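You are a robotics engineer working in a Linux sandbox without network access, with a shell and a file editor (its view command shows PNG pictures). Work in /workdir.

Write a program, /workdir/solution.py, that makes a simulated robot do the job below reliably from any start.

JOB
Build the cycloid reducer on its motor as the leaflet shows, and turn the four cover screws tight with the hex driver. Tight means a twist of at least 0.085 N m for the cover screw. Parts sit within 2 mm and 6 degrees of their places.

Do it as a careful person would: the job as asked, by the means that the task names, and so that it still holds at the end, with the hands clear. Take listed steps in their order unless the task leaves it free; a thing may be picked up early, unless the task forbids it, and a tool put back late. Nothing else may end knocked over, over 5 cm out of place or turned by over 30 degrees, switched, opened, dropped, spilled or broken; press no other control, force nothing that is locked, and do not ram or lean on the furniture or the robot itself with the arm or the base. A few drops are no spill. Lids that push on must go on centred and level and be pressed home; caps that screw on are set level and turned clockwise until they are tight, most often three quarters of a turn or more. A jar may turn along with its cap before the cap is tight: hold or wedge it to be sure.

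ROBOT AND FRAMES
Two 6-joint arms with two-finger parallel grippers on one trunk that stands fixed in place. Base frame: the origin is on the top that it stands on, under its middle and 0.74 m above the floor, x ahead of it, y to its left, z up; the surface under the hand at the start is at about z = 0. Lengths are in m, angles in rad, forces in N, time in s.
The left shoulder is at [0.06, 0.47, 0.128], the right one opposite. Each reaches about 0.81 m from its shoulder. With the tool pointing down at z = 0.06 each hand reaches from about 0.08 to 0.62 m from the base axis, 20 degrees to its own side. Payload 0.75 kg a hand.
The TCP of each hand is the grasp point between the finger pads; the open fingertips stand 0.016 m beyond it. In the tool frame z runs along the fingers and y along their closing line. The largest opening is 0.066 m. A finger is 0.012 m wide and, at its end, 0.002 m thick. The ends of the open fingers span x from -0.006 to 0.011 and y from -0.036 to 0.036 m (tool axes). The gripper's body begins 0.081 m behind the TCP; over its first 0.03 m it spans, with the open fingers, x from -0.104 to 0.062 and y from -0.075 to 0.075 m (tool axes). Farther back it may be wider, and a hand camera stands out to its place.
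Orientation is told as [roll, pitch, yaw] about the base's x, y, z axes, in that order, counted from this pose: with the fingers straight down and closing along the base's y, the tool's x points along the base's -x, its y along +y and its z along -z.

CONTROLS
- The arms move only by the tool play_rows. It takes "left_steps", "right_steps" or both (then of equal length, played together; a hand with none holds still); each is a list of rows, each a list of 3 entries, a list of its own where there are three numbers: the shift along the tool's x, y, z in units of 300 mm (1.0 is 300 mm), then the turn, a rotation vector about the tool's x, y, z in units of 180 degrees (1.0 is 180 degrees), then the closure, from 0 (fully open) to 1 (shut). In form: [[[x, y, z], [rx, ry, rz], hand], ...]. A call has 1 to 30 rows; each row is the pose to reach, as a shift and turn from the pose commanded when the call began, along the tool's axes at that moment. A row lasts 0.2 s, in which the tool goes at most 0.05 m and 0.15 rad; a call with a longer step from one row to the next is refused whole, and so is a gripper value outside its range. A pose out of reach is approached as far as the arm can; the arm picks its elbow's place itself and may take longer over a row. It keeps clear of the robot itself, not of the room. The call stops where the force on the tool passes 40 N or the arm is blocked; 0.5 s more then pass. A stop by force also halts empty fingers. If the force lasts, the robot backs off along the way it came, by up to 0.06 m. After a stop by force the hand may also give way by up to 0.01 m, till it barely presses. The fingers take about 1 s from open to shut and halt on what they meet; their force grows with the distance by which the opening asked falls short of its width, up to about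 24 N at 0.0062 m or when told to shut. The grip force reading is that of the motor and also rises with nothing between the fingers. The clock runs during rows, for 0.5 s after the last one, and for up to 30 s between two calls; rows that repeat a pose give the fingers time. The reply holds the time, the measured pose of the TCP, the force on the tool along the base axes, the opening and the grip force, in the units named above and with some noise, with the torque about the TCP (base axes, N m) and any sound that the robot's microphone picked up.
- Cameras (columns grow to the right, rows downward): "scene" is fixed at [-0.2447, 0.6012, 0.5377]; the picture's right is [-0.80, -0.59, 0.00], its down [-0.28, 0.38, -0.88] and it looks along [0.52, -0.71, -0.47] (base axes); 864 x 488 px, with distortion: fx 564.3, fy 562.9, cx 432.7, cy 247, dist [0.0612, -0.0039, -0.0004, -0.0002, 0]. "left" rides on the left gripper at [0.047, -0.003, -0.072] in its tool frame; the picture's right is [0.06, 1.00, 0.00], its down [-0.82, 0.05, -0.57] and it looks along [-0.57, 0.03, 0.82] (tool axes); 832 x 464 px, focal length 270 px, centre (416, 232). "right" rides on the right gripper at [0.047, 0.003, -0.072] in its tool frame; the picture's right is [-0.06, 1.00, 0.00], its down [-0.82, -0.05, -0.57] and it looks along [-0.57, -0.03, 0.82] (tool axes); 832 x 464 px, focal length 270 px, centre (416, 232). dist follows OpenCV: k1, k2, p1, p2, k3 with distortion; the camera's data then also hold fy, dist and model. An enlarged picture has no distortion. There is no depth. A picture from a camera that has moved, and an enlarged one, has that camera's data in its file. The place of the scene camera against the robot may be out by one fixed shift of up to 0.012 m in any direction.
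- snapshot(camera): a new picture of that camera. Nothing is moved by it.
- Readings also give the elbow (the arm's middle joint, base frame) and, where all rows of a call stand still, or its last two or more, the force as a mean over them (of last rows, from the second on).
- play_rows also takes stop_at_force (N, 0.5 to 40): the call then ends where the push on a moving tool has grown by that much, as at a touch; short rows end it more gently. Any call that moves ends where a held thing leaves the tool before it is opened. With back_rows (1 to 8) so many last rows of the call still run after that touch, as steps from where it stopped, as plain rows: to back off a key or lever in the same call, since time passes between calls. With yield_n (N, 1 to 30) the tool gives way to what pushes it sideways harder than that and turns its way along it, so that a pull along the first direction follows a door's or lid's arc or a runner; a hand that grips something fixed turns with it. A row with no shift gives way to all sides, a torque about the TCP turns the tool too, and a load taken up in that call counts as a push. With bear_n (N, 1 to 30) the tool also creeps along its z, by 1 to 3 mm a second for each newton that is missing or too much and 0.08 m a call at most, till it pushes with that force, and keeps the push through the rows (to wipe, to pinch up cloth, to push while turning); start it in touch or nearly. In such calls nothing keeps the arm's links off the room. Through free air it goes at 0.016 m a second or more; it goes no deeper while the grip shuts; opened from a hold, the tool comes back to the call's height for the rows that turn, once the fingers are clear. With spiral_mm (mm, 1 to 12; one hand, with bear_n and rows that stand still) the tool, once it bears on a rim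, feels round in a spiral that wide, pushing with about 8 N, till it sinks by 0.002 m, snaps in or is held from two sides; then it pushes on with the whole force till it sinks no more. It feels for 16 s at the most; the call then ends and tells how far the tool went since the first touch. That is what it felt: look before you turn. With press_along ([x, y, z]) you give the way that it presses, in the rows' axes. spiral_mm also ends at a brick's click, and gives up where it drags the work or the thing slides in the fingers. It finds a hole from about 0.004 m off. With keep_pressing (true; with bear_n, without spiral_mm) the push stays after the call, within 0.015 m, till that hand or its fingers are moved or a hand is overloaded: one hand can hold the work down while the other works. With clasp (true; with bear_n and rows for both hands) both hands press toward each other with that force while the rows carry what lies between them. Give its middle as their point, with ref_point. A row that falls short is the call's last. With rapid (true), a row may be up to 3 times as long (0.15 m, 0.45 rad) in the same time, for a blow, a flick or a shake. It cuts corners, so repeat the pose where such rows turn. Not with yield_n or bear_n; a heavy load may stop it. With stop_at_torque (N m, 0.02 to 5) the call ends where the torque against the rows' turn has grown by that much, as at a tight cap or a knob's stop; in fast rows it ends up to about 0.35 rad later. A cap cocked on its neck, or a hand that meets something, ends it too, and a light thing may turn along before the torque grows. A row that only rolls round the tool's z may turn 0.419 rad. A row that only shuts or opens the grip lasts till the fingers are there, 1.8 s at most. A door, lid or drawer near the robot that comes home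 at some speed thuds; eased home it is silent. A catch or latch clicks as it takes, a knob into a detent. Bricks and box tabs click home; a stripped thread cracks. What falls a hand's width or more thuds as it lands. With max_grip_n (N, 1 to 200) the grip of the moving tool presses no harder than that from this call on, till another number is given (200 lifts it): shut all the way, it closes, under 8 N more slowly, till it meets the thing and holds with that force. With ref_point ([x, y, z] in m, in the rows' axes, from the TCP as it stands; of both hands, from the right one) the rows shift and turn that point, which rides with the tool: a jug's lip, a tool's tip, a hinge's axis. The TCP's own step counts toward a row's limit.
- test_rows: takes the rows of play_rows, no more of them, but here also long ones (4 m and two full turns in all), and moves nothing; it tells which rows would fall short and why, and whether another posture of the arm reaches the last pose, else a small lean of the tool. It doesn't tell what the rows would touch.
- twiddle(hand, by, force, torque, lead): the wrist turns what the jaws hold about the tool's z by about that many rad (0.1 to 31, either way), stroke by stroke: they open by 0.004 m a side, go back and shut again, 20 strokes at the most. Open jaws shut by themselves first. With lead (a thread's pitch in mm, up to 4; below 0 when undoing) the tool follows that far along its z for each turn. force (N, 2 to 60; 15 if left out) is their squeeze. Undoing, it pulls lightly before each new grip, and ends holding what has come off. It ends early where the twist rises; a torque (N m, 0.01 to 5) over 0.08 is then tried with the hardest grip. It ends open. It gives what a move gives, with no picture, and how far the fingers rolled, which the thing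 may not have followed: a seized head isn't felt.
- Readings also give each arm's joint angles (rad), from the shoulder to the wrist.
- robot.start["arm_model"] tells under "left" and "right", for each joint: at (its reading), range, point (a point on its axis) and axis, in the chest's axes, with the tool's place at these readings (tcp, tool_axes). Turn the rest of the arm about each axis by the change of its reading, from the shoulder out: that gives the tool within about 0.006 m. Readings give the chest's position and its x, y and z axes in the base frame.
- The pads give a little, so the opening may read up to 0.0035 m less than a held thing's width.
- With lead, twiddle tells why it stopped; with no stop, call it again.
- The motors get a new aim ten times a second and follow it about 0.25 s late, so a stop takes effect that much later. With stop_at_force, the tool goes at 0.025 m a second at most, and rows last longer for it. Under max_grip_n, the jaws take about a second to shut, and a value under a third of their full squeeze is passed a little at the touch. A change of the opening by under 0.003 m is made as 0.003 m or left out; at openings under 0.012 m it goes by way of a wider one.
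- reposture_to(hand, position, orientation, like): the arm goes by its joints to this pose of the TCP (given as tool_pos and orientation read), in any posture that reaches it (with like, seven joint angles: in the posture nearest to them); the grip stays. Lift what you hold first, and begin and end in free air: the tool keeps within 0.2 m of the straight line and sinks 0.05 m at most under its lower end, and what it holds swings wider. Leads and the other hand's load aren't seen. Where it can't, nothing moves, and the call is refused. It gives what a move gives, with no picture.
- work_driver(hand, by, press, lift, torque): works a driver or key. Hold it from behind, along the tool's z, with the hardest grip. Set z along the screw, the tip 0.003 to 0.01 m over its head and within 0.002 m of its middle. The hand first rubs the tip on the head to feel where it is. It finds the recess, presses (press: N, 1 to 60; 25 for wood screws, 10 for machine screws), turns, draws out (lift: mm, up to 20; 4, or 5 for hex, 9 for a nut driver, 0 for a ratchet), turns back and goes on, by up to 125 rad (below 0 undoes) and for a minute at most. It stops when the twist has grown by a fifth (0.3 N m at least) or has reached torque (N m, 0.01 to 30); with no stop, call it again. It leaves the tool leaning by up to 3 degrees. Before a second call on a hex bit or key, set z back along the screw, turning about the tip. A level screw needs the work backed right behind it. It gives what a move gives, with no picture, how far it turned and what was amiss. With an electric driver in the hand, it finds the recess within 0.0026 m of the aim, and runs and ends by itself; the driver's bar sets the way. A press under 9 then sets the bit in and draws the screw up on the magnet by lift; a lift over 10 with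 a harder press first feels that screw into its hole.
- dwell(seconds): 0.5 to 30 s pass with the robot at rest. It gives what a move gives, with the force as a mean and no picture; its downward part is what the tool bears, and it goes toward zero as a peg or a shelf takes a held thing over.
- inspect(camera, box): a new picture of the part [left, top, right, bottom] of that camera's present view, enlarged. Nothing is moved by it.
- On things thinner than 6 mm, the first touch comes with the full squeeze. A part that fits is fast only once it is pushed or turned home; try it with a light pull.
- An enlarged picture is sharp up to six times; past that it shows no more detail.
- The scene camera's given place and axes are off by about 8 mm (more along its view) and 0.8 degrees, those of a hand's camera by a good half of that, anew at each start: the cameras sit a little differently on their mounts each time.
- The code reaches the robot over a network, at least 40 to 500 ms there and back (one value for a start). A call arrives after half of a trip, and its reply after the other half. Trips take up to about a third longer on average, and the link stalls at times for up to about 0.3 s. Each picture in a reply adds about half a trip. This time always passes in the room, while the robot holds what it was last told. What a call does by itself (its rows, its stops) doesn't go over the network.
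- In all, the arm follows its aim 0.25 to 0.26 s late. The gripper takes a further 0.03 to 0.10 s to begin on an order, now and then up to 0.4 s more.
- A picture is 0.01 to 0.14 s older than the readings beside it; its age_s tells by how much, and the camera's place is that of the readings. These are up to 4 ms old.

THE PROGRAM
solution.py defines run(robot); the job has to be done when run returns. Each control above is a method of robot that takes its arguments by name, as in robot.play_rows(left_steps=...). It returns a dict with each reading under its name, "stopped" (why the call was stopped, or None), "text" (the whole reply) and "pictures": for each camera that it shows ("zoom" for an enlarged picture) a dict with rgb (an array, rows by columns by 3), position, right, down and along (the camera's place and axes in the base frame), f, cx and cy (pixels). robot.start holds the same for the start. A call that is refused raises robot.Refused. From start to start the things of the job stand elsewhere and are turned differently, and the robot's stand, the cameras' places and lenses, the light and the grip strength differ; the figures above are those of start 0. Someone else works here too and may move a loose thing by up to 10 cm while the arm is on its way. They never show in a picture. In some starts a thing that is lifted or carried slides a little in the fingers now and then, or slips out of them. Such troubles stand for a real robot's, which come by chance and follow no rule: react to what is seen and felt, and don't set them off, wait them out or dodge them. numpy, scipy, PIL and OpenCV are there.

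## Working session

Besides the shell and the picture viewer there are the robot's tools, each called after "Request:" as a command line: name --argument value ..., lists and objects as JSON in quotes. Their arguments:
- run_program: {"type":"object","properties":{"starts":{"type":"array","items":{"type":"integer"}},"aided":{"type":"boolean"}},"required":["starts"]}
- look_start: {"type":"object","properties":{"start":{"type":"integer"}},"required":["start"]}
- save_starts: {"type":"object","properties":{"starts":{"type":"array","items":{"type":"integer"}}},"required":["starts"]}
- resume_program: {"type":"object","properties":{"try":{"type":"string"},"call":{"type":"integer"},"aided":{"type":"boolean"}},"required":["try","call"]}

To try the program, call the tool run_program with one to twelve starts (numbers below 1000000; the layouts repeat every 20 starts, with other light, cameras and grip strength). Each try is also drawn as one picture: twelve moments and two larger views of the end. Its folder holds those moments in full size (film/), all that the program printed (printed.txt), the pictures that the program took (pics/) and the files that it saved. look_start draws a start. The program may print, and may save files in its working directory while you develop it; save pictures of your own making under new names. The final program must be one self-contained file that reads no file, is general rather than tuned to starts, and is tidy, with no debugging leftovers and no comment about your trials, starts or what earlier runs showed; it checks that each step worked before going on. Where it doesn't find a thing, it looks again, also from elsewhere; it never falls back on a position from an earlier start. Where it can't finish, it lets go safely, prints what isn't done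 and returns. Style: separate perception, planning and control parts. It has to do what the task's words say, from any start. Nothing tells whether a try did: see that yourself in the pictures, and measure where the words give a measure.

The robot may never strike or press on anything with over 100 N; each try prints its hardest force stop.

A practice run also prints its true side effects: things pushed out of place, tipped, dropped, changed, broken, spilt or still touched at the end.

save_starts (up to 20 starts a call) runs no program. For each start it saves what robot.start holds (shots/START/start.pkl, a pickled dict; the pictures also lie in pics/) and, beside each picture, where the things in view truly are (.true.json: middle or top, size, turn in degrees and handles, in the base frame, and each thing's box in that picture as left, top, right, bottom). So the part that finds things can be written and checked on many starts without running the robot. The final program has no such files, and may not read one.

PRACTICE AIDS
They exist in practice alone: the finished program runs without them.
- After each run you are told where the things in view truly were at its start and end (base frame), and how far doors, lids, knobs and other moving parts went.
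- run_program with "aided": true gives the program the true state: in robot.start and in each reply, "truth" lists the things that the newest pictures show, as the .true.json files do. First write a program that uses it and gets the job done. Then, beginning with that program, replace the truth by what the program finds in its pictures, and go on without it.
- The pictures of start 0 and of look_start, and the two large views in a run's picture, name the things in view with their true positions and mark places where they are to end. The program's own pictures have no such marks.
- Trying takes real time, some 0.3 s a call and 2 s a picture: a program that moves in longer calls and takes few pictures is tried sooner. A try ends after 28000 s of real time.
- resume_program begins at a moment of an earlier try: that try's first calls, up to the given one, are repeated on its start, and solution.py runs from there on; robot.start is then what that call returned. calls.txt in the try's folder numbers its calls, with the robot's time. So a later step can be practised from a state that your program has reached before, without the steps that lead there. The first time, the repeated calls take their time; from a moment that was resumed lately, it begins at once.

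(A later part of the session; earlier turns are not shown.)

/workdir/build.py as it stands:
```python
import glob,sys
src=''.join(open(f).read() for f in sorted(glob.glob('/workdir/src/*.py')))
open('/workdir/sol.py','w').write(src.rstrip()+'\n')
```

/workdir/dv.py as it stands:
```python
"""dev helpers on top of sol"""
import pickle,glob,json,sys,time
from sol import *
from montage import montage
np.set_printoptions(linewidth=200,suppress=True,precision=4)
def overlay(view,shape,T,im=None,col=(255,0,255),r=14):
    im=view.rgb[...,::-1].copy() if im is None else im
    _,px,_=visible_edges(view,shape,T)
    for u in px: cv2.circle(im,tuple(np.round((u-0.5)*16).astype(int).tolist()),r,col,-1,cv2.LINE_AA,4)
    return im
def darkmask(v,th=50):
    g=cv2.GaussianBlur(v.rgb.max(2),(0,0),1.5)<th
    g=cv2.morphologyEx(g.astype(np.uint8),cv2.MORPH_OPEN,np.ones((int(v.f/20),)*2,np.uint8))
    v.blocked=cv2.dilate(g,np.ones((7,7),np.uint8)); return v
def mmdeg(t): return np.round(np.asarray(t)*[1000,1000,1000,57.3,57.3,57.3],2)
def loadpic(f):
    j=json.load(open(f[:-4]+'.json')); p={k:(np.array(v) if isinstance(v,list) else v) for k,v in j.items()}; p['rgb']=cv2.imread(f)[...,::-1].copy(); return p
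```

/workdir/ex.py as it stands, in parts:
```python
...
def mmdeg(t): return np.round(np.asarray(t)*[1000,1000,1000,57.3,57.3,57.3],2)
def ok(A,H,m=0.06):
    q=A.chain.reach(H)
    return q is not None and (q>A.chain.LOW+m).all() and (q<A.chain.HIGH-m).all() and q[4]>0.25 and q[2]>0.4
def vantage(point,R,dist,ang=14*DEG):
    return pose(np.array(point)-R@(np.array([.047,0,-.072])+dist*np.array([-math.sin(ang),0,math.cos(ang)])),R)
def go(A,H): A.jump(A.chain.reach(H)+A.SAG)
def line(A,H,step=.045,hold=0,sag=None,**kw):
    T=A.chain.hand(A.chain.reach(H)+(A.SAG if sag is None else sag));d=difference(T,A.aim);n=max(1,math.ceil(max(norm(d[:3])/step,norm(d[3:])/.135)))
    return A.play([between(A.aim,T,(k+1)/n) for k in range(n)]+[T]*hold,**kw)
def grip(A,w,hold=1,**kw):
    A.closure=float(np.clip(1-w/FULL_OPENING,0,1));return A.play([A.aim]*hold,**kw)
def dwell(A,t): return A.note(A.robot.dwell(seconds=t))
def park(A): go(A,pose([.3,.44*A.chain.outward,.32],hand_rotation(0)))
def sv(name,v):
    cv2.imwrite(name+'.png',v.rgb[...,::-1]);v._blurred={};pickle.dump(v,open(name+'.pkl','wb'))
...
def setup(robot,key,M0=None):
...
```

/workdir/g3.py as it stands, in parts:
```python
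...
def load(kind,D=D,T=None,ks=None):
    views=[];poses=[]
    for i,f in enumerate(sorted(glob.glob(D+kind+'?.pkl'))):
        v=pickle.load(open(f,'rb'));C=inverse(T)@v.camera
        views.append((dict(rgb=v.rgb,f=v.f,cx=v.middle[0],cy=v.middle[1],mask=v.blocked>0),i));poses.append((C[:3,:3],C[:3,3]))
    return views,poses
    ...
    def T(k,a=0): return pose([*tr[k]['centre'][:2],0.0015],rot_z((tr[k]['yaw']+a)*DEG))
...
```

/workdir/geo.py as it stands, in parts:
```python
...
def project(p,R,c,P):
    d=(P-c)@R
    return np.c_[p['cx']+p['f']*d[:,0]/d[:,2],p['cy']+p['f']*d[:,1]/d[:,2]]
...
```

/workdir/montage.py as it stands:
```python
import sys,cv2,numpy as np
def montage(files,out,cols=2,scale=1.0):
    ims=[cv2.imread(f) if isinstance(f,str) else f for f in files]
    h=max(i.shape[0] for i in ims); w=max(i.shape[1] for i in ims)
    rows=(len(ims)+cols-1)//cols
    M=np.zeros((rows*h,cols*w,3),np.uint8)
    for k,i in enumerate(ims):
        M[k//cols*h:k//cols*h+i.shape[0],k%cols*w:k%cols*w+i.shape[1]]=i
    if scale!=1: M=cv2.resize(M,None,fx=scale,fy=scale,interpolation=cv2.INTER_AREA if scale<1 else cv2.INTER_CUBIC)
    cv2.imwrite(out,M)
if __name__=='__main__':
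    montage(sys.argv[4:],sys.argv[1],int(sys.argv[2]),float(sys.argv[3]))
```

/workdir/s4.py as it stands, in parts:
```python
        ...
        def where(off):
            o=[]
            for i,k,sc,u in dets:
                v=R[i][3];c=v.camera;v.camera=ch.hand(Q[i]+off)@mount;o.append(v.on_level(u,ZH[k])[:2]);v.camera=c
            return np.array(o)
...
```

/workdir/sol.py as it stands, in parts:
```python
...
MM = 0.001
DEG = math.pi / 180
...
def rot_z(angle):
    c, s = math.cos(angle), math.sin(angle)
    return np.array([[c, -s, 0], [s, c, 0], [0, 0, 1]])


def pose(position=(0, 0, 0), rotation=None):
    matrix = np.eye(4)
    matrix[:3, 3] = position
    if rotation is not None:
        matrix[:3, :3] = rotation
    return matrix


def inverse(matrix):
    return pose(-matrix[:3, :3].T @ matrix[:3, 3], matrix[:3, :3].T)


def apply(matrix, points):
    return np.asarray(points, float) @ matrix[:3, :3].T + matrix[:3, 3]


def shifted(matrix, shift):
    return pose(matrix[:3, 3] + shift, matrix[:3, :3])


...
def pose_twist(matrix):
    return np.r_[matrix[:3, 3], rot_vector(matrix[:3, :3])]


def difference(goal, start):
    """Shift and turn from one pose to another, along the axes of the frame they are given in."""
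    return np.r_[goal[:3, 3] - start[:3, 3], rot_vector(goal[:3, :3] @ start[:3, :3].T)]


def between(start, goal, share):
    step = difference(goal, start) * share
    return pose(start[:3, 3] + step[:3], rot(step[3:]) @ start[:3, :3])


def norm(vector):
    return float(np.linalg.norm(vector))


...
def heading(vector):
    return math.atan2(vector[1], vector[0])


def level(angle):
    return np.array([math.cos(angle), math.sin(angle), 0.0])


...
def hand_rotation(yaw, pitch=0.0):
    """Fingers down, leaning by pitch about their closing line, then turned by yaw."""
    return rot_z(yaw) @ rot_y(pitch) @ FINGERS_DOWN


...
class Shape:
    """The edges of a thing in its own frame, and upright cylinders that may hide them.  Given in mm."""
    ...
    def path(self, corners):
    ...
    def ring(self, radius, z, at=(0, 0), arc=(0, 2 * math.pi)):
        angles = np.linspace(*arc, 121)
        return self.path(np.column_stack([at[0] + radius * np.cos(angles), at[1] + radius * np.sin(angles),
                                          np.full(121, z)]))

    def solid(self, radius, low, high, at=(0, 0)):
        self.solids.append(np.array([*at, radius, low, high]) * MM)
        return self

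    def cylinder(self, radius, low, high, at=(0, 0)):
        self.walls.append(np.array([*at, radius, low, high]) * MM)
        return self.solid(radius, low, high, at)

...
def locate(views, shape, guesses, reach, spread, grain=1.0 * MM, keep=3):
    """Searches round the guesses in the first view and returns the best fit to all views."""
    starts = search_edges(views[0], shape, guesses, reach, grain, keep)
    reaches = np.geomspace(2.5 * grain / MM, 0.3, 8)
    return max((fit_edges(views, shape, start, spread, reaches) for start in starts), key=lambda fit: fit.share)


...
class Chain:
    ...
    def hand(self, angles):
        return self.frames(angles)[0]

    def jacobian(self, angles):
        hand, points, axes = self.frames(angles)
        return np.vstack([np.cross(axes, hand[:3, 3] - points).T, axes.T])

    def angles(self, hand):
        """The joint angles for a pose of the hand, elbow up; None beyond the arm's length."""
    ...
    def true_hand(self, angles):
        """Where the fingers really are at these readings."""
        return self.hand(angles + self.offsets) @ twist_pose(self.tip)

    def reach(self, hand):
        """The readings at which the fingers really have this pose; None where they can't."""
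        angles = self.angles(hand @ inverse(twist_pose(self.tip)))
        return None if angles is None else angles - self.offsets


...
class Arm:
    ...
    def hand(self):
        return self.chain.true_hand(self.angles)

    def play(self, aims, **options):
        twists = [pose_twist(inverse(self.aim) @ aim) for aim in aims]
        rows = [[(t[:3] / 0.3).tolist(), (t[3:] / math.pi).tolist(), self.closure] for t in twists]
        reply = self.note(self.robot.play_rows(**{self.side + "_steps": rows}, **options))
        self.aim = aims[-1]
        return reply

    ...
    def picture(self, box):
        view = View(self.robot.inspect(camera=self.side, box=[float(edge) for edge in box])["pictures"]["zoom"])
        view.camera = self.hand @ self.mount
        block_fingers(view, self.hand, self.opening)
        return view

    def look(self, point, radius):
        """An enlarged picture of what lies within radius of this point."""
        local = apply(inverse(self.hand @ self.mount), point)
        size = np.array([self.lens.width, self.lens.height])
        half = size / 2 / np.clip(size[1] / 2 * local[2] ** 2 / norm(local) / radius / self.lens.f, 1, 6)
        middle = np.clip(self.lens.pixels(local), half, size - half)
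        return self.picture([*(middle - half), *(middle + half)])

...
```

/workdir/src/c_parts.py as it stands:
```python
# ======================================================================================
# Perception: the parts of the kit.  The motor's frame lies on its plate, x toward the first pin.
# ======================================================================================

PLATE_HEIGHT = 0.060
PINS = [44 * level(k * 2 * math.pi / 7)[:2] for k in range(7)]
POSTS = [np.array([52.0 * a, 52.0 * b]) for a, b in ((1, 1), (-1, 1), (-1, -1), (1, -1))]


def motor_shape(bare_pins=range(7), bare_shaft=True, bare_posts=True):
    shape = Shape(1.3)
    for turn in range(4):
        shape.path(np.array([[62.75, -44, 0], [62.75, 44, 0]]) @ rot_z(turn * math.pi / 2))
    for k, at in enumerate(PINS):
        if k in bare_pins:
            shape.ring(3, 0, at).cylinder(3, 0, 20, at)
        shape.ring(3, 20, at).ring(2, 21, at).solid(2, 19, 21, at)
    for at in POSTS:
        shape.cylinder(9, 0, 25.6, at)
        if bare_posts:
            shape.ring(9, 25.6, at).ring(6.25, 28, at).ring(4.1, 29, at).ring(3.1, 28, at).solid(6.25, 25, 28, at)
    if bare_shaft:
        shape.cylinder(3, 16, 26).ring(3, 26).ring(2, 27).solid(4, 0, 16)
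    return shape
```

View /workdir/v/m1.png

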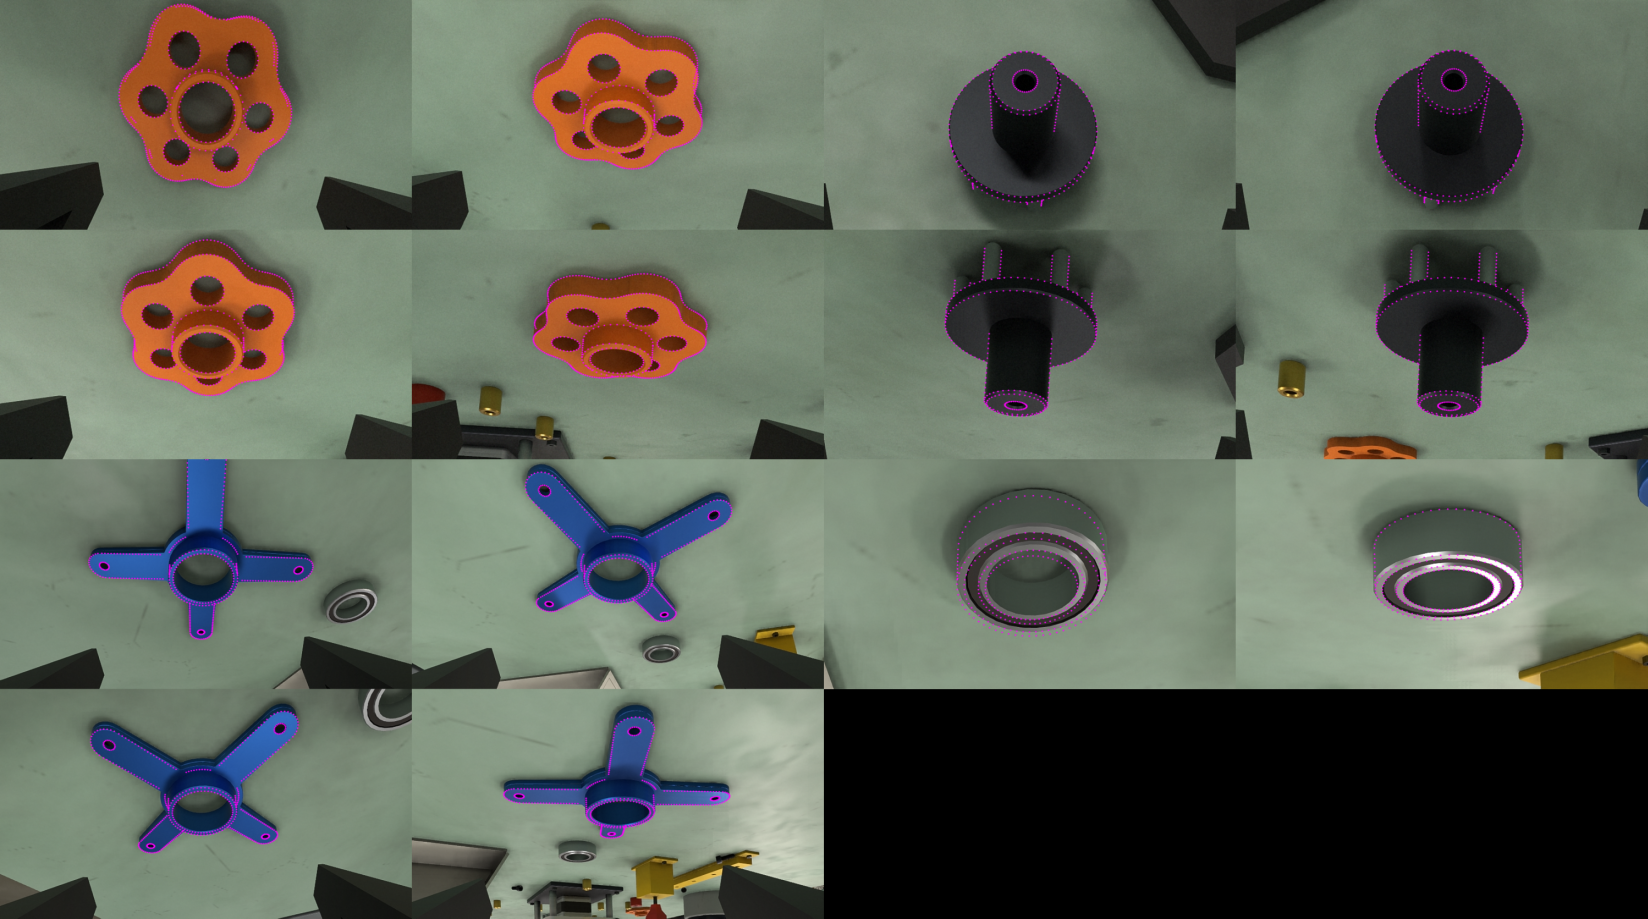

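```bash
cd /workdir
cat >> src/c_parts.py <<'E'
def roller_shape():
    return Shape(0.6).cylinder(7, 0.8, 15.2).ring(7, 0.8).ring(7, 15.2).ring(6.2, 16).ring(4, 16).ring(3.2, 15.2)


def cam_shape():
    """x points from the cam's middle away from its bore."""
    shape = Shape(0.6).cylinder(12, 0.3, 16.7).ring(12, 0.3).ring(11.9, 17)
    return shape.ring(5.15, 17, (-3, 0), (-2.35, 2.35)).path([[-6.65, -3.6, 17], [-6.65, 3.6, 17]])


def disc_shape():
    """x points at a lobe."""
    turn = np.linspace(0, 2 * math.pi, 241)
    middle, outward = (44 * np.exp(1j * turn) + k * 3 * np.exp(7j * turn) for k in (1, 7))
    rim = middle - 7.5 * outward / np.abs(outward)
    shape = Shape(1.2).cylinder(16, 7.6, 15.9).ring(16, 15.9).ring(12.2, 15.9).solid(33.4, 0, 7.6)
    for height in (0, 7.6):
        shape.path(np.column_stack([rim.real, rim.imag, np.full(len(rim), height)]))
    for way in (level(k * math.pi / 3)[:2] for k in range(6)):
        shape.ring(6.55, 7.6, 24.5 * way).solid(10.4, 0, 7.6, 29 * way)
    return shape


def flange_shape(pins=True):
    """x points at a pin."""
    shape = Shape(1.0).solid(29.7, 16.5, 21.3).ring(29.7, 16.5).ring(29.7, 21.3)
    shape.cylinder(12.45, 21.3, 49).ring(12.45, 49).ring(11.45, 50).ring(4.3, 50)
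    for k in range(6 if pins else 0):
        shape.cylinder(3, 0.5, 16.5, 24.5 * level(k * math.pi / 3)[:2])
    return shape


def bearing_shape():
    return Shape(1.0).cylinder(21, 0.5, 11.4).ring(21, 11.4).ring(18.6, 12).ring(14.75, 12).ring(12.7, 11.6)


def cover_shape():
    """The arms lie on the diagonals, as the posts do."""
    shape = Shape(1.5).cylinder(25, 6.8, 19.8).ring(25, 19.9).ring(22.1, 20)
    for at in POSTS:
        way = heading(at)
        shape.ring(3.3, 6.8, at).ring(10.3, 6.8, at, (way - 1.5, way + 1.5))
        for side in (-10.3, 10.3):
            shape.path(np.array([[30, side, 6.8], [73, side, 6.8]]) @ rot_z(-way))
    return shape


E
python3 build.py
cat >> ex.py <<'E'
def settle(A,H,tol=.4*MM,tries=3,verbose=False):
    q=A.chain.reach(H);rates=np.linalg.solve(A.chain.jacobian(q),[0,0,-1,0,0,0]);sg=np.where(np.abs(rates)>.3,np.sign(rates),1)
    lag=A.SAG+sg*A.FRICTION
    for k in range(tries):
        A.play([A.chain.hand(q+lag-sg*A.SLACK*x) for x in(.5,1,1,1,.6,.3,.12,.04,0)])
        e=difference(H,A.hand)
        if verbose: print('  settle',mmdeg(e))
        if norm(e[:2])<tol and norm(e[3:])<.4*DEG or k==tries-1: break
        lag=lag+(q-A.angles)
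    A.lag=lag+(q-A.angles)*0;return lag
def down(A,H,n,hold=0,**kw):
    """straight line in n rows with the present lag"""
    H0=A.chain.true_hand(A.chain.angles(A.aim)-A.lag)
    return A.play([A.chain.hand(A.chain.reach(between(H0,H,min(1,(k+1)/n)))+A.lag) for k in range(n+hold)],**kw)
def find(A,shape,T,rad,h,yaws=(0,),reach=.008,free=False,name=None):
    v=A.look(T[:3,3]+[0,0,h],rad)
    f=locate([v],shape,[T@pose(rotation=rot_z(a)) for a in yaws],reach,[.005,.005,.003,.1 if free else .003,.1 if free else .003,.1 if len(yaws)>1 else .001],grain=.6*MM if rad<.025 else 1.2*MM)
    if name:
        from dv import overlay
        sv(name,v);cv2.imwrite(name+'_o.png',overlay(v,shape,f.pose))
    return f
def st(A,r=None): return 'w %.1f gf %s F %s T %s %s'%(A.opening*1000,A.reply[A.side+'_gripper_force'],A.reply[A.side+'_force'],A.reply[A.side+'_torque'],A.reply['stopped'])
E
cat > solution.py <<'E'
import sys
sys.path.insert(0,'/workdir')
from ex import *
def run(robot):
    L,R,M=setup(robot,1,(.27,.07));park(R);A=L
    P=np.array([.3,.196,0.001]);az=heading(P-A.chain.shoulder);Rh=hand_rotation(az)
    go(A,vantage(P,Rh,.2));line(A,vantage(P+[0,0,.016],Rh,.13),hold=2)
    f=find(A,roller_shape(),pose(P),.02,.012,name='r0');print(f.share,f.pose[:3,3]*1000);T=f.pose
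    G=pose(T[:3,3]+[0,0,.004+.017],Rh)
    grip(A,.03);line(A,shifted(G,[0,0,.02]));settle(A,shifted(G,[0,0,.016]),verbose=True);down(A,G,4);print('at',mmdeg(difference(G,A.hand)),st(A))
    r=grip(A,0);print('shut',mmdeg(difference(G,A.hand)),st(A));print(r['text']);dwell(A,.5);print(st(A))
    held=inverse(A.hand)@T
    line(A,shifted(G,[0,0,.12]));print(st(A))
    f=find(A,roller_shape(),A.hand@held,.02,.012,free=True,name='r1');print('held',f.share,mmdeg(difference(f.pose,A.hand@held)));held=inverse(A.hand)@f.pose
    # side view
    S=pose([.3,-.12,.15],hand_rotation(-math.pi/2));go(A,shifted(S,[0,.17,.05]));S=pose([.2,-.02,.2],hand_rotation(-math.pi/2));go(A,S)
    for k,(yaw,pitch) in enumerate(((1.2,-1.3),(1.9,-1.5),(.6,-1.2))):
        H=vantage(A.hand[:3,3],hand_rotation(yaw,pitch),.22);print(ok(R,H))
        if ok(R,H): go(R,H);dwell(R,.5);sv('side%d'%k,R.look(A.hand[:3,3]-[0,0,.005],.025));sv('body%d'%k,R.picture([0,0,832,464]));pickle.dump(A.hand,open('hand%d.pkl'%k,'wb'))
    park(R)
    pin=M@pose([*PINS[3]*MM,0]);az=heading(pin[:3,3]-A.chain.shoulder);Rh=hand_rotation(az)
    def at(z,dx=0,dy=0): return pose(pin[:3,3]+Rh@[dx,dy,0]+[0,0,z]-Rh@held[:3,3],Rh)
    go(A,at(.08))
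    for dx,dy in((0,0),(.001,0),(0,.0015),(.003,0),(0,.005)):
        line(A,at(.03,dx,dy));settle(A,at(.025,dx,dy),verbose=True);print(dx,dy,st(A))
        for z in(.021,.017,.013,.009,.005):
            r=down(A,at(z,dx,dy),2,stop_at_force=8);print('   z',z,mmdeg(difference(A.hand,at(0))),st(A))
            if r['stopped']:
                print(r['text']);break
        if r['stopped']:
            A.play([A.aim]*2);print('   still',mmdeg(difference(A.hand,at(0))),st(A))
            A.play([shifted(A.aim,[0,0,.02]),shifted(A.aim,[0,0,.04])]);print('   up40',mmdeg(difference(A.hand,at(0))),st(A));go(A,at(.06))
        else: down(A,at(.04,dx,dy),4)
        f=find(A,roller_shape(),A.hand@held,.02,.012,free=True);print('held',f.share,mmdeg(pose_twist(inverse(held)@inverse(A.hand)@f.pose)));held=inverse(A.hand)@f.pose
    settle(A,at(.025));down(A,at(.002),6,stop_at_force=8);print(mmdeg(difference(A.hand,at(0))),st(A));grip(A,.022);down(A,at(.06),4)
    sv('end',A.look(pin[:3,3],.04));park(A)
E
```

```text
(no output)
```

Request:
run_program --starts '[1]'

```text
start 1: the program ran to its end; ended at 126 s after 93 calls; force stops 0; side effects: none; picture: runs/013_start1/film.png
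truly, at the start (base frame, m): ring roller middle [0.106, 0.341, 0.008], turned -65.0 degrees; ring roller middle [0.3, 0.196, 0.008], turned 143.0 degrees; ring roller middle [0.121, 0.119, 0.008], turned 72.0 degrees; ring roller middle [0.175, 0.146, 0.008], turned -127.0 degrees; ring roller middle [0.389, 0.178, 0.008], turned 81.0 degrees; ring roller middle [0.285, -0.041, 0.008], turned -165.0 degrees; ring roller middle [0.39, 0.3, 0.008], turned 36.0 degrees; eccentric cam middle [0.129, 0.072, 0.009], turned 150.0 degrees; cycloid disc middle [0.037, 0.204, 0.009], turned -173.0 degrees; output flange middle [0.221, 0.356, 0.025], turned 56.0 degrees; output bearing middle [0.353, -0.18, 0.006], turned 85.0 degrees; reducer cover middle [0.37, -0.313, 0.01], turned -113.0 degrees; cover screw middle [0.093, -0.04, 0.004], turned -166.0 degrees; cover screw middle [0.196, -0.077, 0.004], turned -14.0 degrees; cover screw middle [0.171, -0.219, 0.004], turned -72.0 degrees; cover screw middle [0.378, 0.037, 0.004], turned 63.0 degrees
truly, at the end (base frame, m): ring roller middle [0.106, 0.341, 0.008], turned -65.0 degrees; ring roller middle [0.289, 0.11, 0.068], turned 124.0 degrees; ring roller middle [0.121, 0.119, 0.008], turned 72.0 degrees; ring roller middle [0.175, 0.146, 0.008], turned -127.0 degrees; ring roller middle [0.389, 0.178, 0.008], turned 81.0 degrees; ring roller middle [0.285, -0.041, 0.008], turned -165.0 degrees; ring roller middle [0.39, 0.3, 0.008], turned 36.0 degrees; eccentric cam middle [0.129, 0.072, 0.009], turned 150.0 degrees; cycloid disc middle [0.037, 0.204, 0.009], turned -173.0 degrees; output flange middle [0.221, 0.356, 0.025], turned 56.0 degrees; output bearing middle [0.353, -0.18, 0.006], turned 85.0 degrees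; reducer cover middle [0.37, -0.313, 0.01], turned -113.0 degrees; cover screw middle [0.093, -0.04, 0.004], turned -166.0 degrees; cover screw middle [0.196, -0.077, 0.004], turned -14.0 degrees; cover screw middle [0.171, -0.219, 0.004], turned -72.0 degrees; cover screw middle [0.378, 0.037, 0.004], turned 63.0 degrees
 -1.1  -1.45 -0.06 -0.03  0.03]
  settle [ 1.01 -0.81  0.74  0.09 -0.07 -0.09]
0 0.0015 w 12.2 gf 33.0 F [1.2, -1.7, 3.4] T [0.27, 0.07, -0.02] None
   z 0.021 [-0.03  1.83 20.66 -0.15  0.17  0.1 ] w 12.2 gf 32.8 F [1.3, -1.9, 3.6] T [0.29, 0.08, -0.03] None
   z 0.017 [-0.05  0.13 16.57 -0.15  0.17 -0.01] w 12.2 gf 32.6 F [0.0, -1.5, 3.6] T [0.24, 0.14, -0.02] None
   z 0.013 [-0.25  0.23 12.56 -0.05  0.23  0.1 ] w 12.2 gf 32.7 F [1.3, -1.0, 3.1] T [0.25, 0.14, -0.03] None
   z 0.009 [-0.24  0.44  8.58 -0.2   0.14  0.05] w 12.2 gf 32.8 F [1.5, -1.5, 3.9] T [0.26, 0.12, -0.03] None
   z 0.005 [-0.44  0.25  4.48 -0.15  0.17  0.11] w 12.2 gf 32.9 F [1.0, -1.8, 4.0] T [0.25, 0.15, -0.04] None
held 0.9032258064516129 [ 0.43 -0.6  -0.07 -2.59 -1.48  0.  ]
  settle [-1.29  0.46 -0.29  0.2   0.31  0.03]
  settle [ 0.19 -0.75 -0.86 -0.   -0.14 -0.32]
  settle [ 0.83  1.06  0.85 -0.16 -0.09  0.2 ]
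0.003 0 w 12.2 gf 33.4 F [0.3, -0.2, 2.9] T [0.22, 0.03, -0.04] None
   z 0.021 [-2.23  1.28 20.96  0.16  0.09 -0.2 ] w 12.2 gf 33.3 F [0.6, -1.5, 7.5] T [0.27, 0.1, -0.02] None
   z 0.017 [-0.33  0.38 19.1  -0.29 -0.17 -0.08] w 12.2 gf 33.3 F [3.4, -4.3, 5.2] T [0.22, 0.14, 0.02] None
   z 0.013 [-0.32  0.49 13.49 -0.19 -0.11 -0.07] w 12.2 gf 32.3 F [1.1, -2.6, 5.2] T [0.2, 0.13, -0.02] None
   z 0.009 [-0.32  0.09  9.8  -0.19 -0.11 -0.07] w 12.2 gf 33.3 F [2.7, -2.7, 3.5] T [0.27, 0.12, -0.05] None
   z 0.005 [-0.11  0.2   5.51 -0.33 -0.2  -0.06] w 12.2 gf 33.0 F [3.0, -5.8, 4.6] T [0.26, 0.11, 0.01] None
held 0.8952879581151832 [ 0.55 -0.67 -0.24 -0.33 -0.08 -0.  ]
  settle [-1.67  0.48 -0.76  0.06  0.11 -0.2 ]
  settle [ 0.73 -0.53 -0.15 -0.06 -0.02 -0.2 ]
  settle [-0.47  0.07  0.74  0.06 -0.    0.43]
0 0.005 w 12.2 gf 33.0 F [1.3, -0.9, 3.8] T [0.21, 0.04, -0.06] None
   z 0.021 [ 4.29  2.71 21.56 -0.06  0.   -0.42] w 12.2 gf 32.8 F [1.8, -1.8, 9.3] T [0.26, 0.16, -0.03] None
   z 0.017 [ 5.19  1.51 21.4  -0.43 -0.27 -0.42] w 12.2 gf 33.3 F [3.0, -2.9, 15.5] T [0.28, 0.2, -0.04] None
   z 0.013 [ 5.68  0.42 21.34 -0.88 -0.53 -0.42] w 12.2 gf 33.4 F [1.7, -1.6, 18.8] T [0.24, 0.25, -0.04] None
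   z 0.009 [ 6.28 -0.38 21.28 -1.33 -0.78 -0.41] w 12.2 gf 33.1 F [0.4, 0.0, 23.7] T [0.28, 0.28, -0.06] None
   z 0.005 [ 6.58 -0.87 21.32 -1.73 -1.01 -0.53] w 12.2 gf 33.0 F [-0.2, -0.9, 28.9] T [0.33, 0.36, -0.06] None
held 0.900523560209424 [-0.01 -0.01  0.   -0.05  0.03 -0.  ]
[ 0.11 -0.36  2.14  0.4   0.03  0.22] w 12.2 gf 32.7 F [-0.2, 0.7, 5.4] T [0.31, 0.06, 0.0] None
```

```bash
cd /workdir; R=runs/013_start1; head -32 $R/printed.txt | cut -c1-330; python3 montage.py v/m1.png 2 0.9 $R/r1_o.png $R/side?.png $R/body?.png $R/end.png
```

```text
0.9115646258503401 [301.18 194.03  -0.19]
  settle [-0.63  1.34 -1.11  0.27  0.27 -0.14]
  settle [ 0.65  0.43  0.22  0.05 -0.18  0.03]
  settle [-1.04 -0.85  0.73 -0.26  0.22  0.04]
at [ 0.36 -0.48 -0.79 -0.22  0.26  0.14] w 29.9 gf 0.0 F [1.2, -1.5, 4.8] T [0.25, 0.19, -0.05] None
shut [ 1.53 -0.1   0.41 -0.12 -0.15  0.25] w 12.8 gf 33.2 F [-0.6, 1.5, 3.7] T [-0.03, -0.11, -0.08] None
time: 15.7
left_tool_pos: [0.2995, 0.1995, 0.02]
left_orientation: [0.007, 0.028, -0.903]
left_force: [-0.6, 1.5, 3.7]
left_mean force: [0.09, 0.4, 3.77]
left_torque: [-0.03, -0.11, -0.08]
left_grip_width: 0.0128
left_gripper_force: 33.2
left_joint angles: [0.85, 0.246, 0.0, 1.99, -0.01, 0.935, -0.045]
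left_elbow: [0.146, 0.372, 0.4051]
right_tool_pos: [0.2993, -0.4367, 0.323]
right_orientation: [0.03, -0.012, -0.023]
right_force: [3.7, 1.1, 2.8]
right_mean force: [4.37, 0.4, 3.08]
right_torque: [-0.05, 0.14, -0.03]
right_grip_width: 0.066
right_gripper_force: 0.0
right_joint angles: [0.115, -0.349, 0.0, 1.607, 0.03, 1.869, 0.147]
right_elbow: [0.0131, -0.4748, 0.4299]
left joints allow a turn about the tool's z of: [2.967, -2.967]
chest position: [0.0, 0.0, 0.1279]
chest axes: [[1.0, 0.0, 0.0], [0.0, 1.0, 0.0], [0.0, 0.0, 1.0]]
w 12.8 gf 33.4 F [-1.5, 0.6, 4.8] T [-0.05, -0.09, -0.02] None
w 12.8 gf 33.1 F [-0.8, 0.6, -4.6] T [-0.16, -0.16, 0.03] None
held 0.9895833333333334 [-0.95 -0.52  0.36  0.03 -0.34 -0.  ]
True
```

View /workdir/v/m1.png

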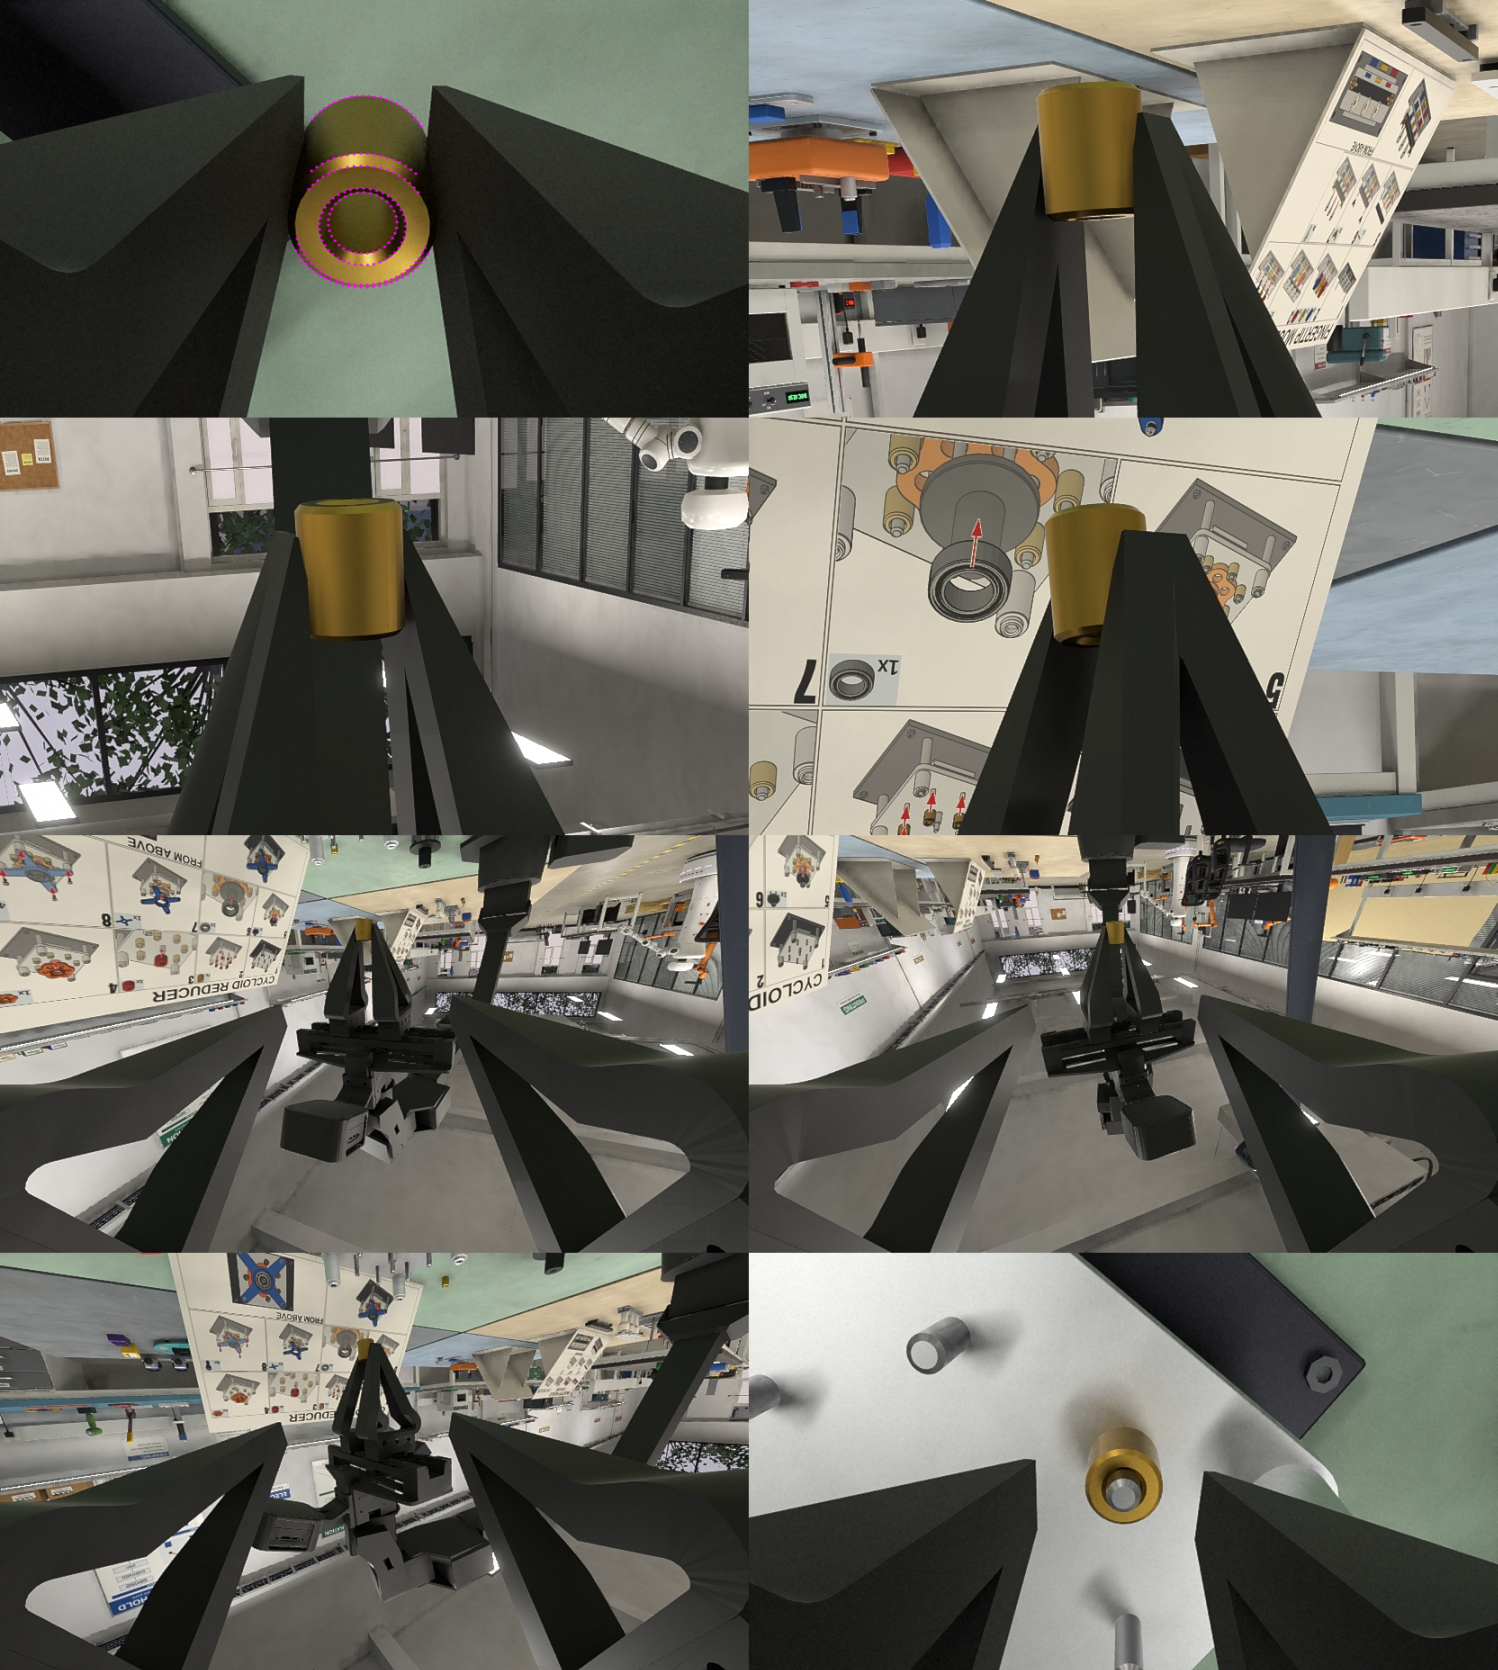

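```bash
cd /workdir
cat > g4.py <<'E'
from dv import *
D='runs/013_start1/'
def box(x0,x1,y,z0,z1):
    c=np.array([[x,s*y,z] for x in(x0,x1) for s in(-1,1) for z in(z0,z1)])*MM
    return [(c[i],c[j]) for i in range(8) for j in range(i) if bin(i^j).count('1')==1]
B=[box(-25,25,55,-81,-110),box(-104,-55,22,-81,-135),box(-35,35,35,-110,-230),box(-20,22,35,-40,-81)]
ims=[]
for k in range(3):
    v=pickle.load(open(D+'body%d.pkl'%k,'rb'));H=pickle.load(open(D+'hand%d.pkl'%k,'rb'))
    im=(255*(v.rgb[...,::-1]/255.)**.55).astype(np.uint8)[60:400,250:590];im=cv2.resize(im,None,fx=2,fy=2,interpolation=cv2.INTER_CUBIC)
    for b,col in zip(B,[(255,0,255),(0,255,0),(0,255,255),(255,128,0)]):
        for a,c in b:
            p=(v.project(apply(H,[a,c]))-[250,60])*2;cv2.line(im,*[tuple(x.astype(int).tolist()) for x in p],col,1,cv2.LINE_AA)
    ims.append(im[::-1,::-1])
montage(ims,'v/m1.png',3,.85)
E
python3 g4.py
```

```text
(no output)
```

View /workdir/v/m1.png

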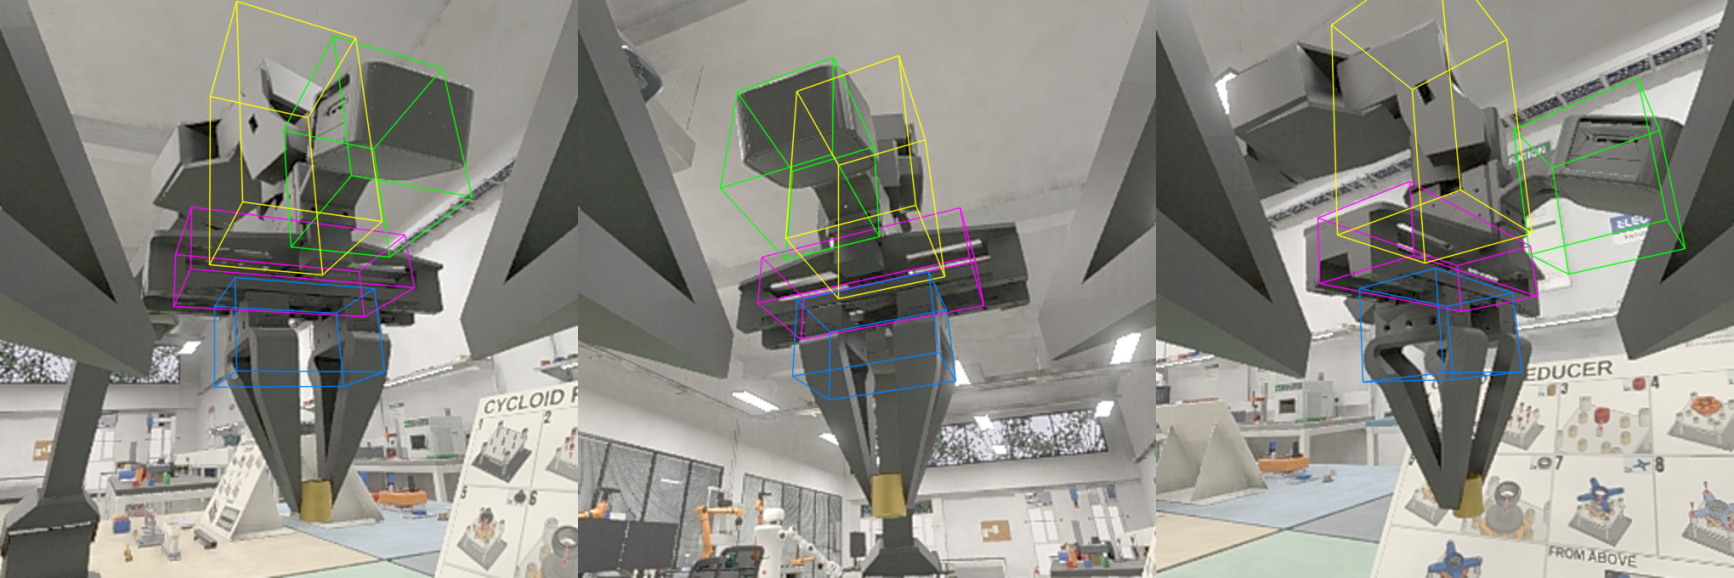

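```bash
cd /workdir; python3 - <<'E'
import pickle
from sol import *
for n in (1,):
    res,T=pickle.load(open('v/svc%d.pkl'%n,'rb'))[:2]
    for k,t in T:
        if k[0] in('driver','leaflet'): print(t)
E
cat > solution.py <<'E'
import sys
sys.path.insert(0,'/workdir')
from ex import *
def shot(A,name,P,yaw,pitch,dist,rad,ang=14*DEG):
    H=vantage(P,hand_rotation(yaw,pitch),dist,ang);print(name,H[:3,3],ok(A,H))
    if ok(A,H):
        try: go(A,H);dwell(A,.5);sv(name,A.look(np.array(P),rad) if rad else A.picture([0,0,832,464]))
        except A.robot.Refused as e: print(str(e)[:150])
def run(robot):
    L,R,M=setup(robot,1,(.27,.07));park(R);park(L)
    shot(L,'pole0',[0,0,.12],-1.9,-1.0,.36,0,25*DEG)
    shot(L,'pole1',[0,0,.12],-2.4,-1.0,.36,0,25*DEG)
    park(L)
    for k,(yaw,pitch) in enumerate(((-1.3,-.1),(-.3,-.2),(-2.3,-.1),(-1.3,-.5))): shot(L,'cam%d'%k,[.129,.072,.012],yaw,pitch,.2,.02)
    shot(L,'leaf0',[.5,.07,.12],-.9,-1.0,.4,0,25*DEG)
    park(L)
    shot(R,'pole2',[0,0,.12],2.0,-1.0,.36,0,25*DEG)
    park(R)
    for k,(yaw,pitch) in enumerate(((1,0),(2,-.1),(0,0),(1,-.5))): shot(R,'screw%d'%k,[.093,-.04,.004],yaw,pitch,.22,.016)
    park(R)
    for k,(yaw,pitch,d) in enumerate(((1,0,.3),(1.2,-.6,.3),(2.2,-.7,.3),(.4,-.7,.3),(-1.5,.9,.3))): shot(R,'stand%d'%k,[.235,-.155,.06],yaw,pitch,d,.09)
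    park(R)
E
```

```text
(no output)
```

Request:
run_program --starts '[1]'

```text
start 1: the program ran to its end; ended at 69 s after 58 calls; force stops 0; side effects: none; picture: runs/014_start1/film.png
truly, at the start (base frame, m): ring roller middle [0.106, 0.341, 0.008], turned -65.0 degrees; ring roller middle [0.3, 0.196, 0.008], turned 143.0 degrees; ring roller middle [0.121, 0.119, 0.008], turned 72.0 degrees; ring roller middle [0.175, 0.146, 0.008], turned -127.0 degrees; ring roller middle [0.389, 0.178, 0.008], turned 81.0 degrees; ring roller middle [0.285, -0.041, 0.008], turned -165.0 degrees; ring roller middle [0.39, 0.3, 0.008], turned 36.0 degrees; eccentric cam middle [0.129, 0.072, 0.009], turned 150.0 degrees; cycloid disc middle [0.037, 0.204, 0.009], turned -173.0 degrees; output flange middle [0.221, 0.356, 0.025], turned 56.0 degrees; output bearing middle [0.353, -0.18, 0.006], turned 85.0 degrees; reducer cover middle [0.37, -0.313, 0.01], turned -113.0 degrees; cover screw middle [0.093, -0.04, 0.004], turned -166.0 degrees; cover screw middle [0.196, -0.077, 0.004], turned -14.0 degrees; cover screw middle [0.171, -0.219, 0.004], turned -72.0 degrees; cover screw middle [0.378, 0.037, 0.004], turned 63.0 degrees
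truly, at the end (base frame, m): ring roller middle [0.106, 0.341, 0.008], turned -65.0 degrees; ring roller middle [0.3, 0.196, 0.008], turned 143.0 degrees; ring roller middle [0.121, 0.119, 0.008], turned 72.0 degrees; ring roller middle [0.175, 0.146, 0.008], turned -127.0 degrees; ring roller middle [0.389, 0.178, 0.008], turned 81.0 degrees; ring roller middle [0.285, -0.041, 0.008], turned -165.0 degrees; ring roller middle [0.39, 0.3, 0.008], turned 36.0 degrees; eccentric cam middle [0.129, 0.072, 0.009], turned 150.0 degrees; cycloid disc middle [0.037, 0.204, 0.009], turned -173.0 degrees; output flange middle [0.221, 0.356, 0.025], turned 56.0 degrees; output bearing middle [0.353, -0.18, 0.006], turned 85.0 degrees; reducer cover middle [0.37, -0.313, 0.01], turned -113.0 degrees; cover screw middle [0.093, -0.04, 0.004], turned -166.0 degrees; cover screw middle [0.196, -0.077, 0.004], turned -14.0 degrees; cover screw middle [0.171, -0.219, 0.004], turned -72.0 degrees; cover screw middle [0.378, 0.037, 0.004], turned 63.0 degrees
pole0 [0.09 0.26 0.17] True
pole1 [0.2  0.18 0.17] True
cam0 [0.13 0.09 0.13] True
cam1 [0.1  0.08 0.13] True
cam2 [0.14 0.08 0.13] True
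cam3 [0.11 0.13 0.12] True
leaf0 [0.31 0.31 0.17] True
pole2 [ 0.11 -0.25  0.17] True
screw0 [ 0.09 -0.05  0.15] True
screw1 [ 0.1  -0.06  0.14] True
screw2 [ 0.09 -0.04  0.15] True
screw3 [ 0.05 -0.1   0.13] True
stand0 [ 0.22 -0.18  0.28] True
stand1 [ 0.18 -0.29  0.23] True
stand2 [ 0.33 -0.28  0.21] True
stand3 [ 0.09 -0.22  0.21] True
stand4 [ 0.25 -0.31  0.22] True
```

```bash
cd /workdir; R=runs/014_start1; python3 montage.py v/m1.png 3 0.66 $R/pole?.png $R/leaf0.png $R/stand?.png $R/cam[03].png $R/screw3.png
```

```text
(no output)
```

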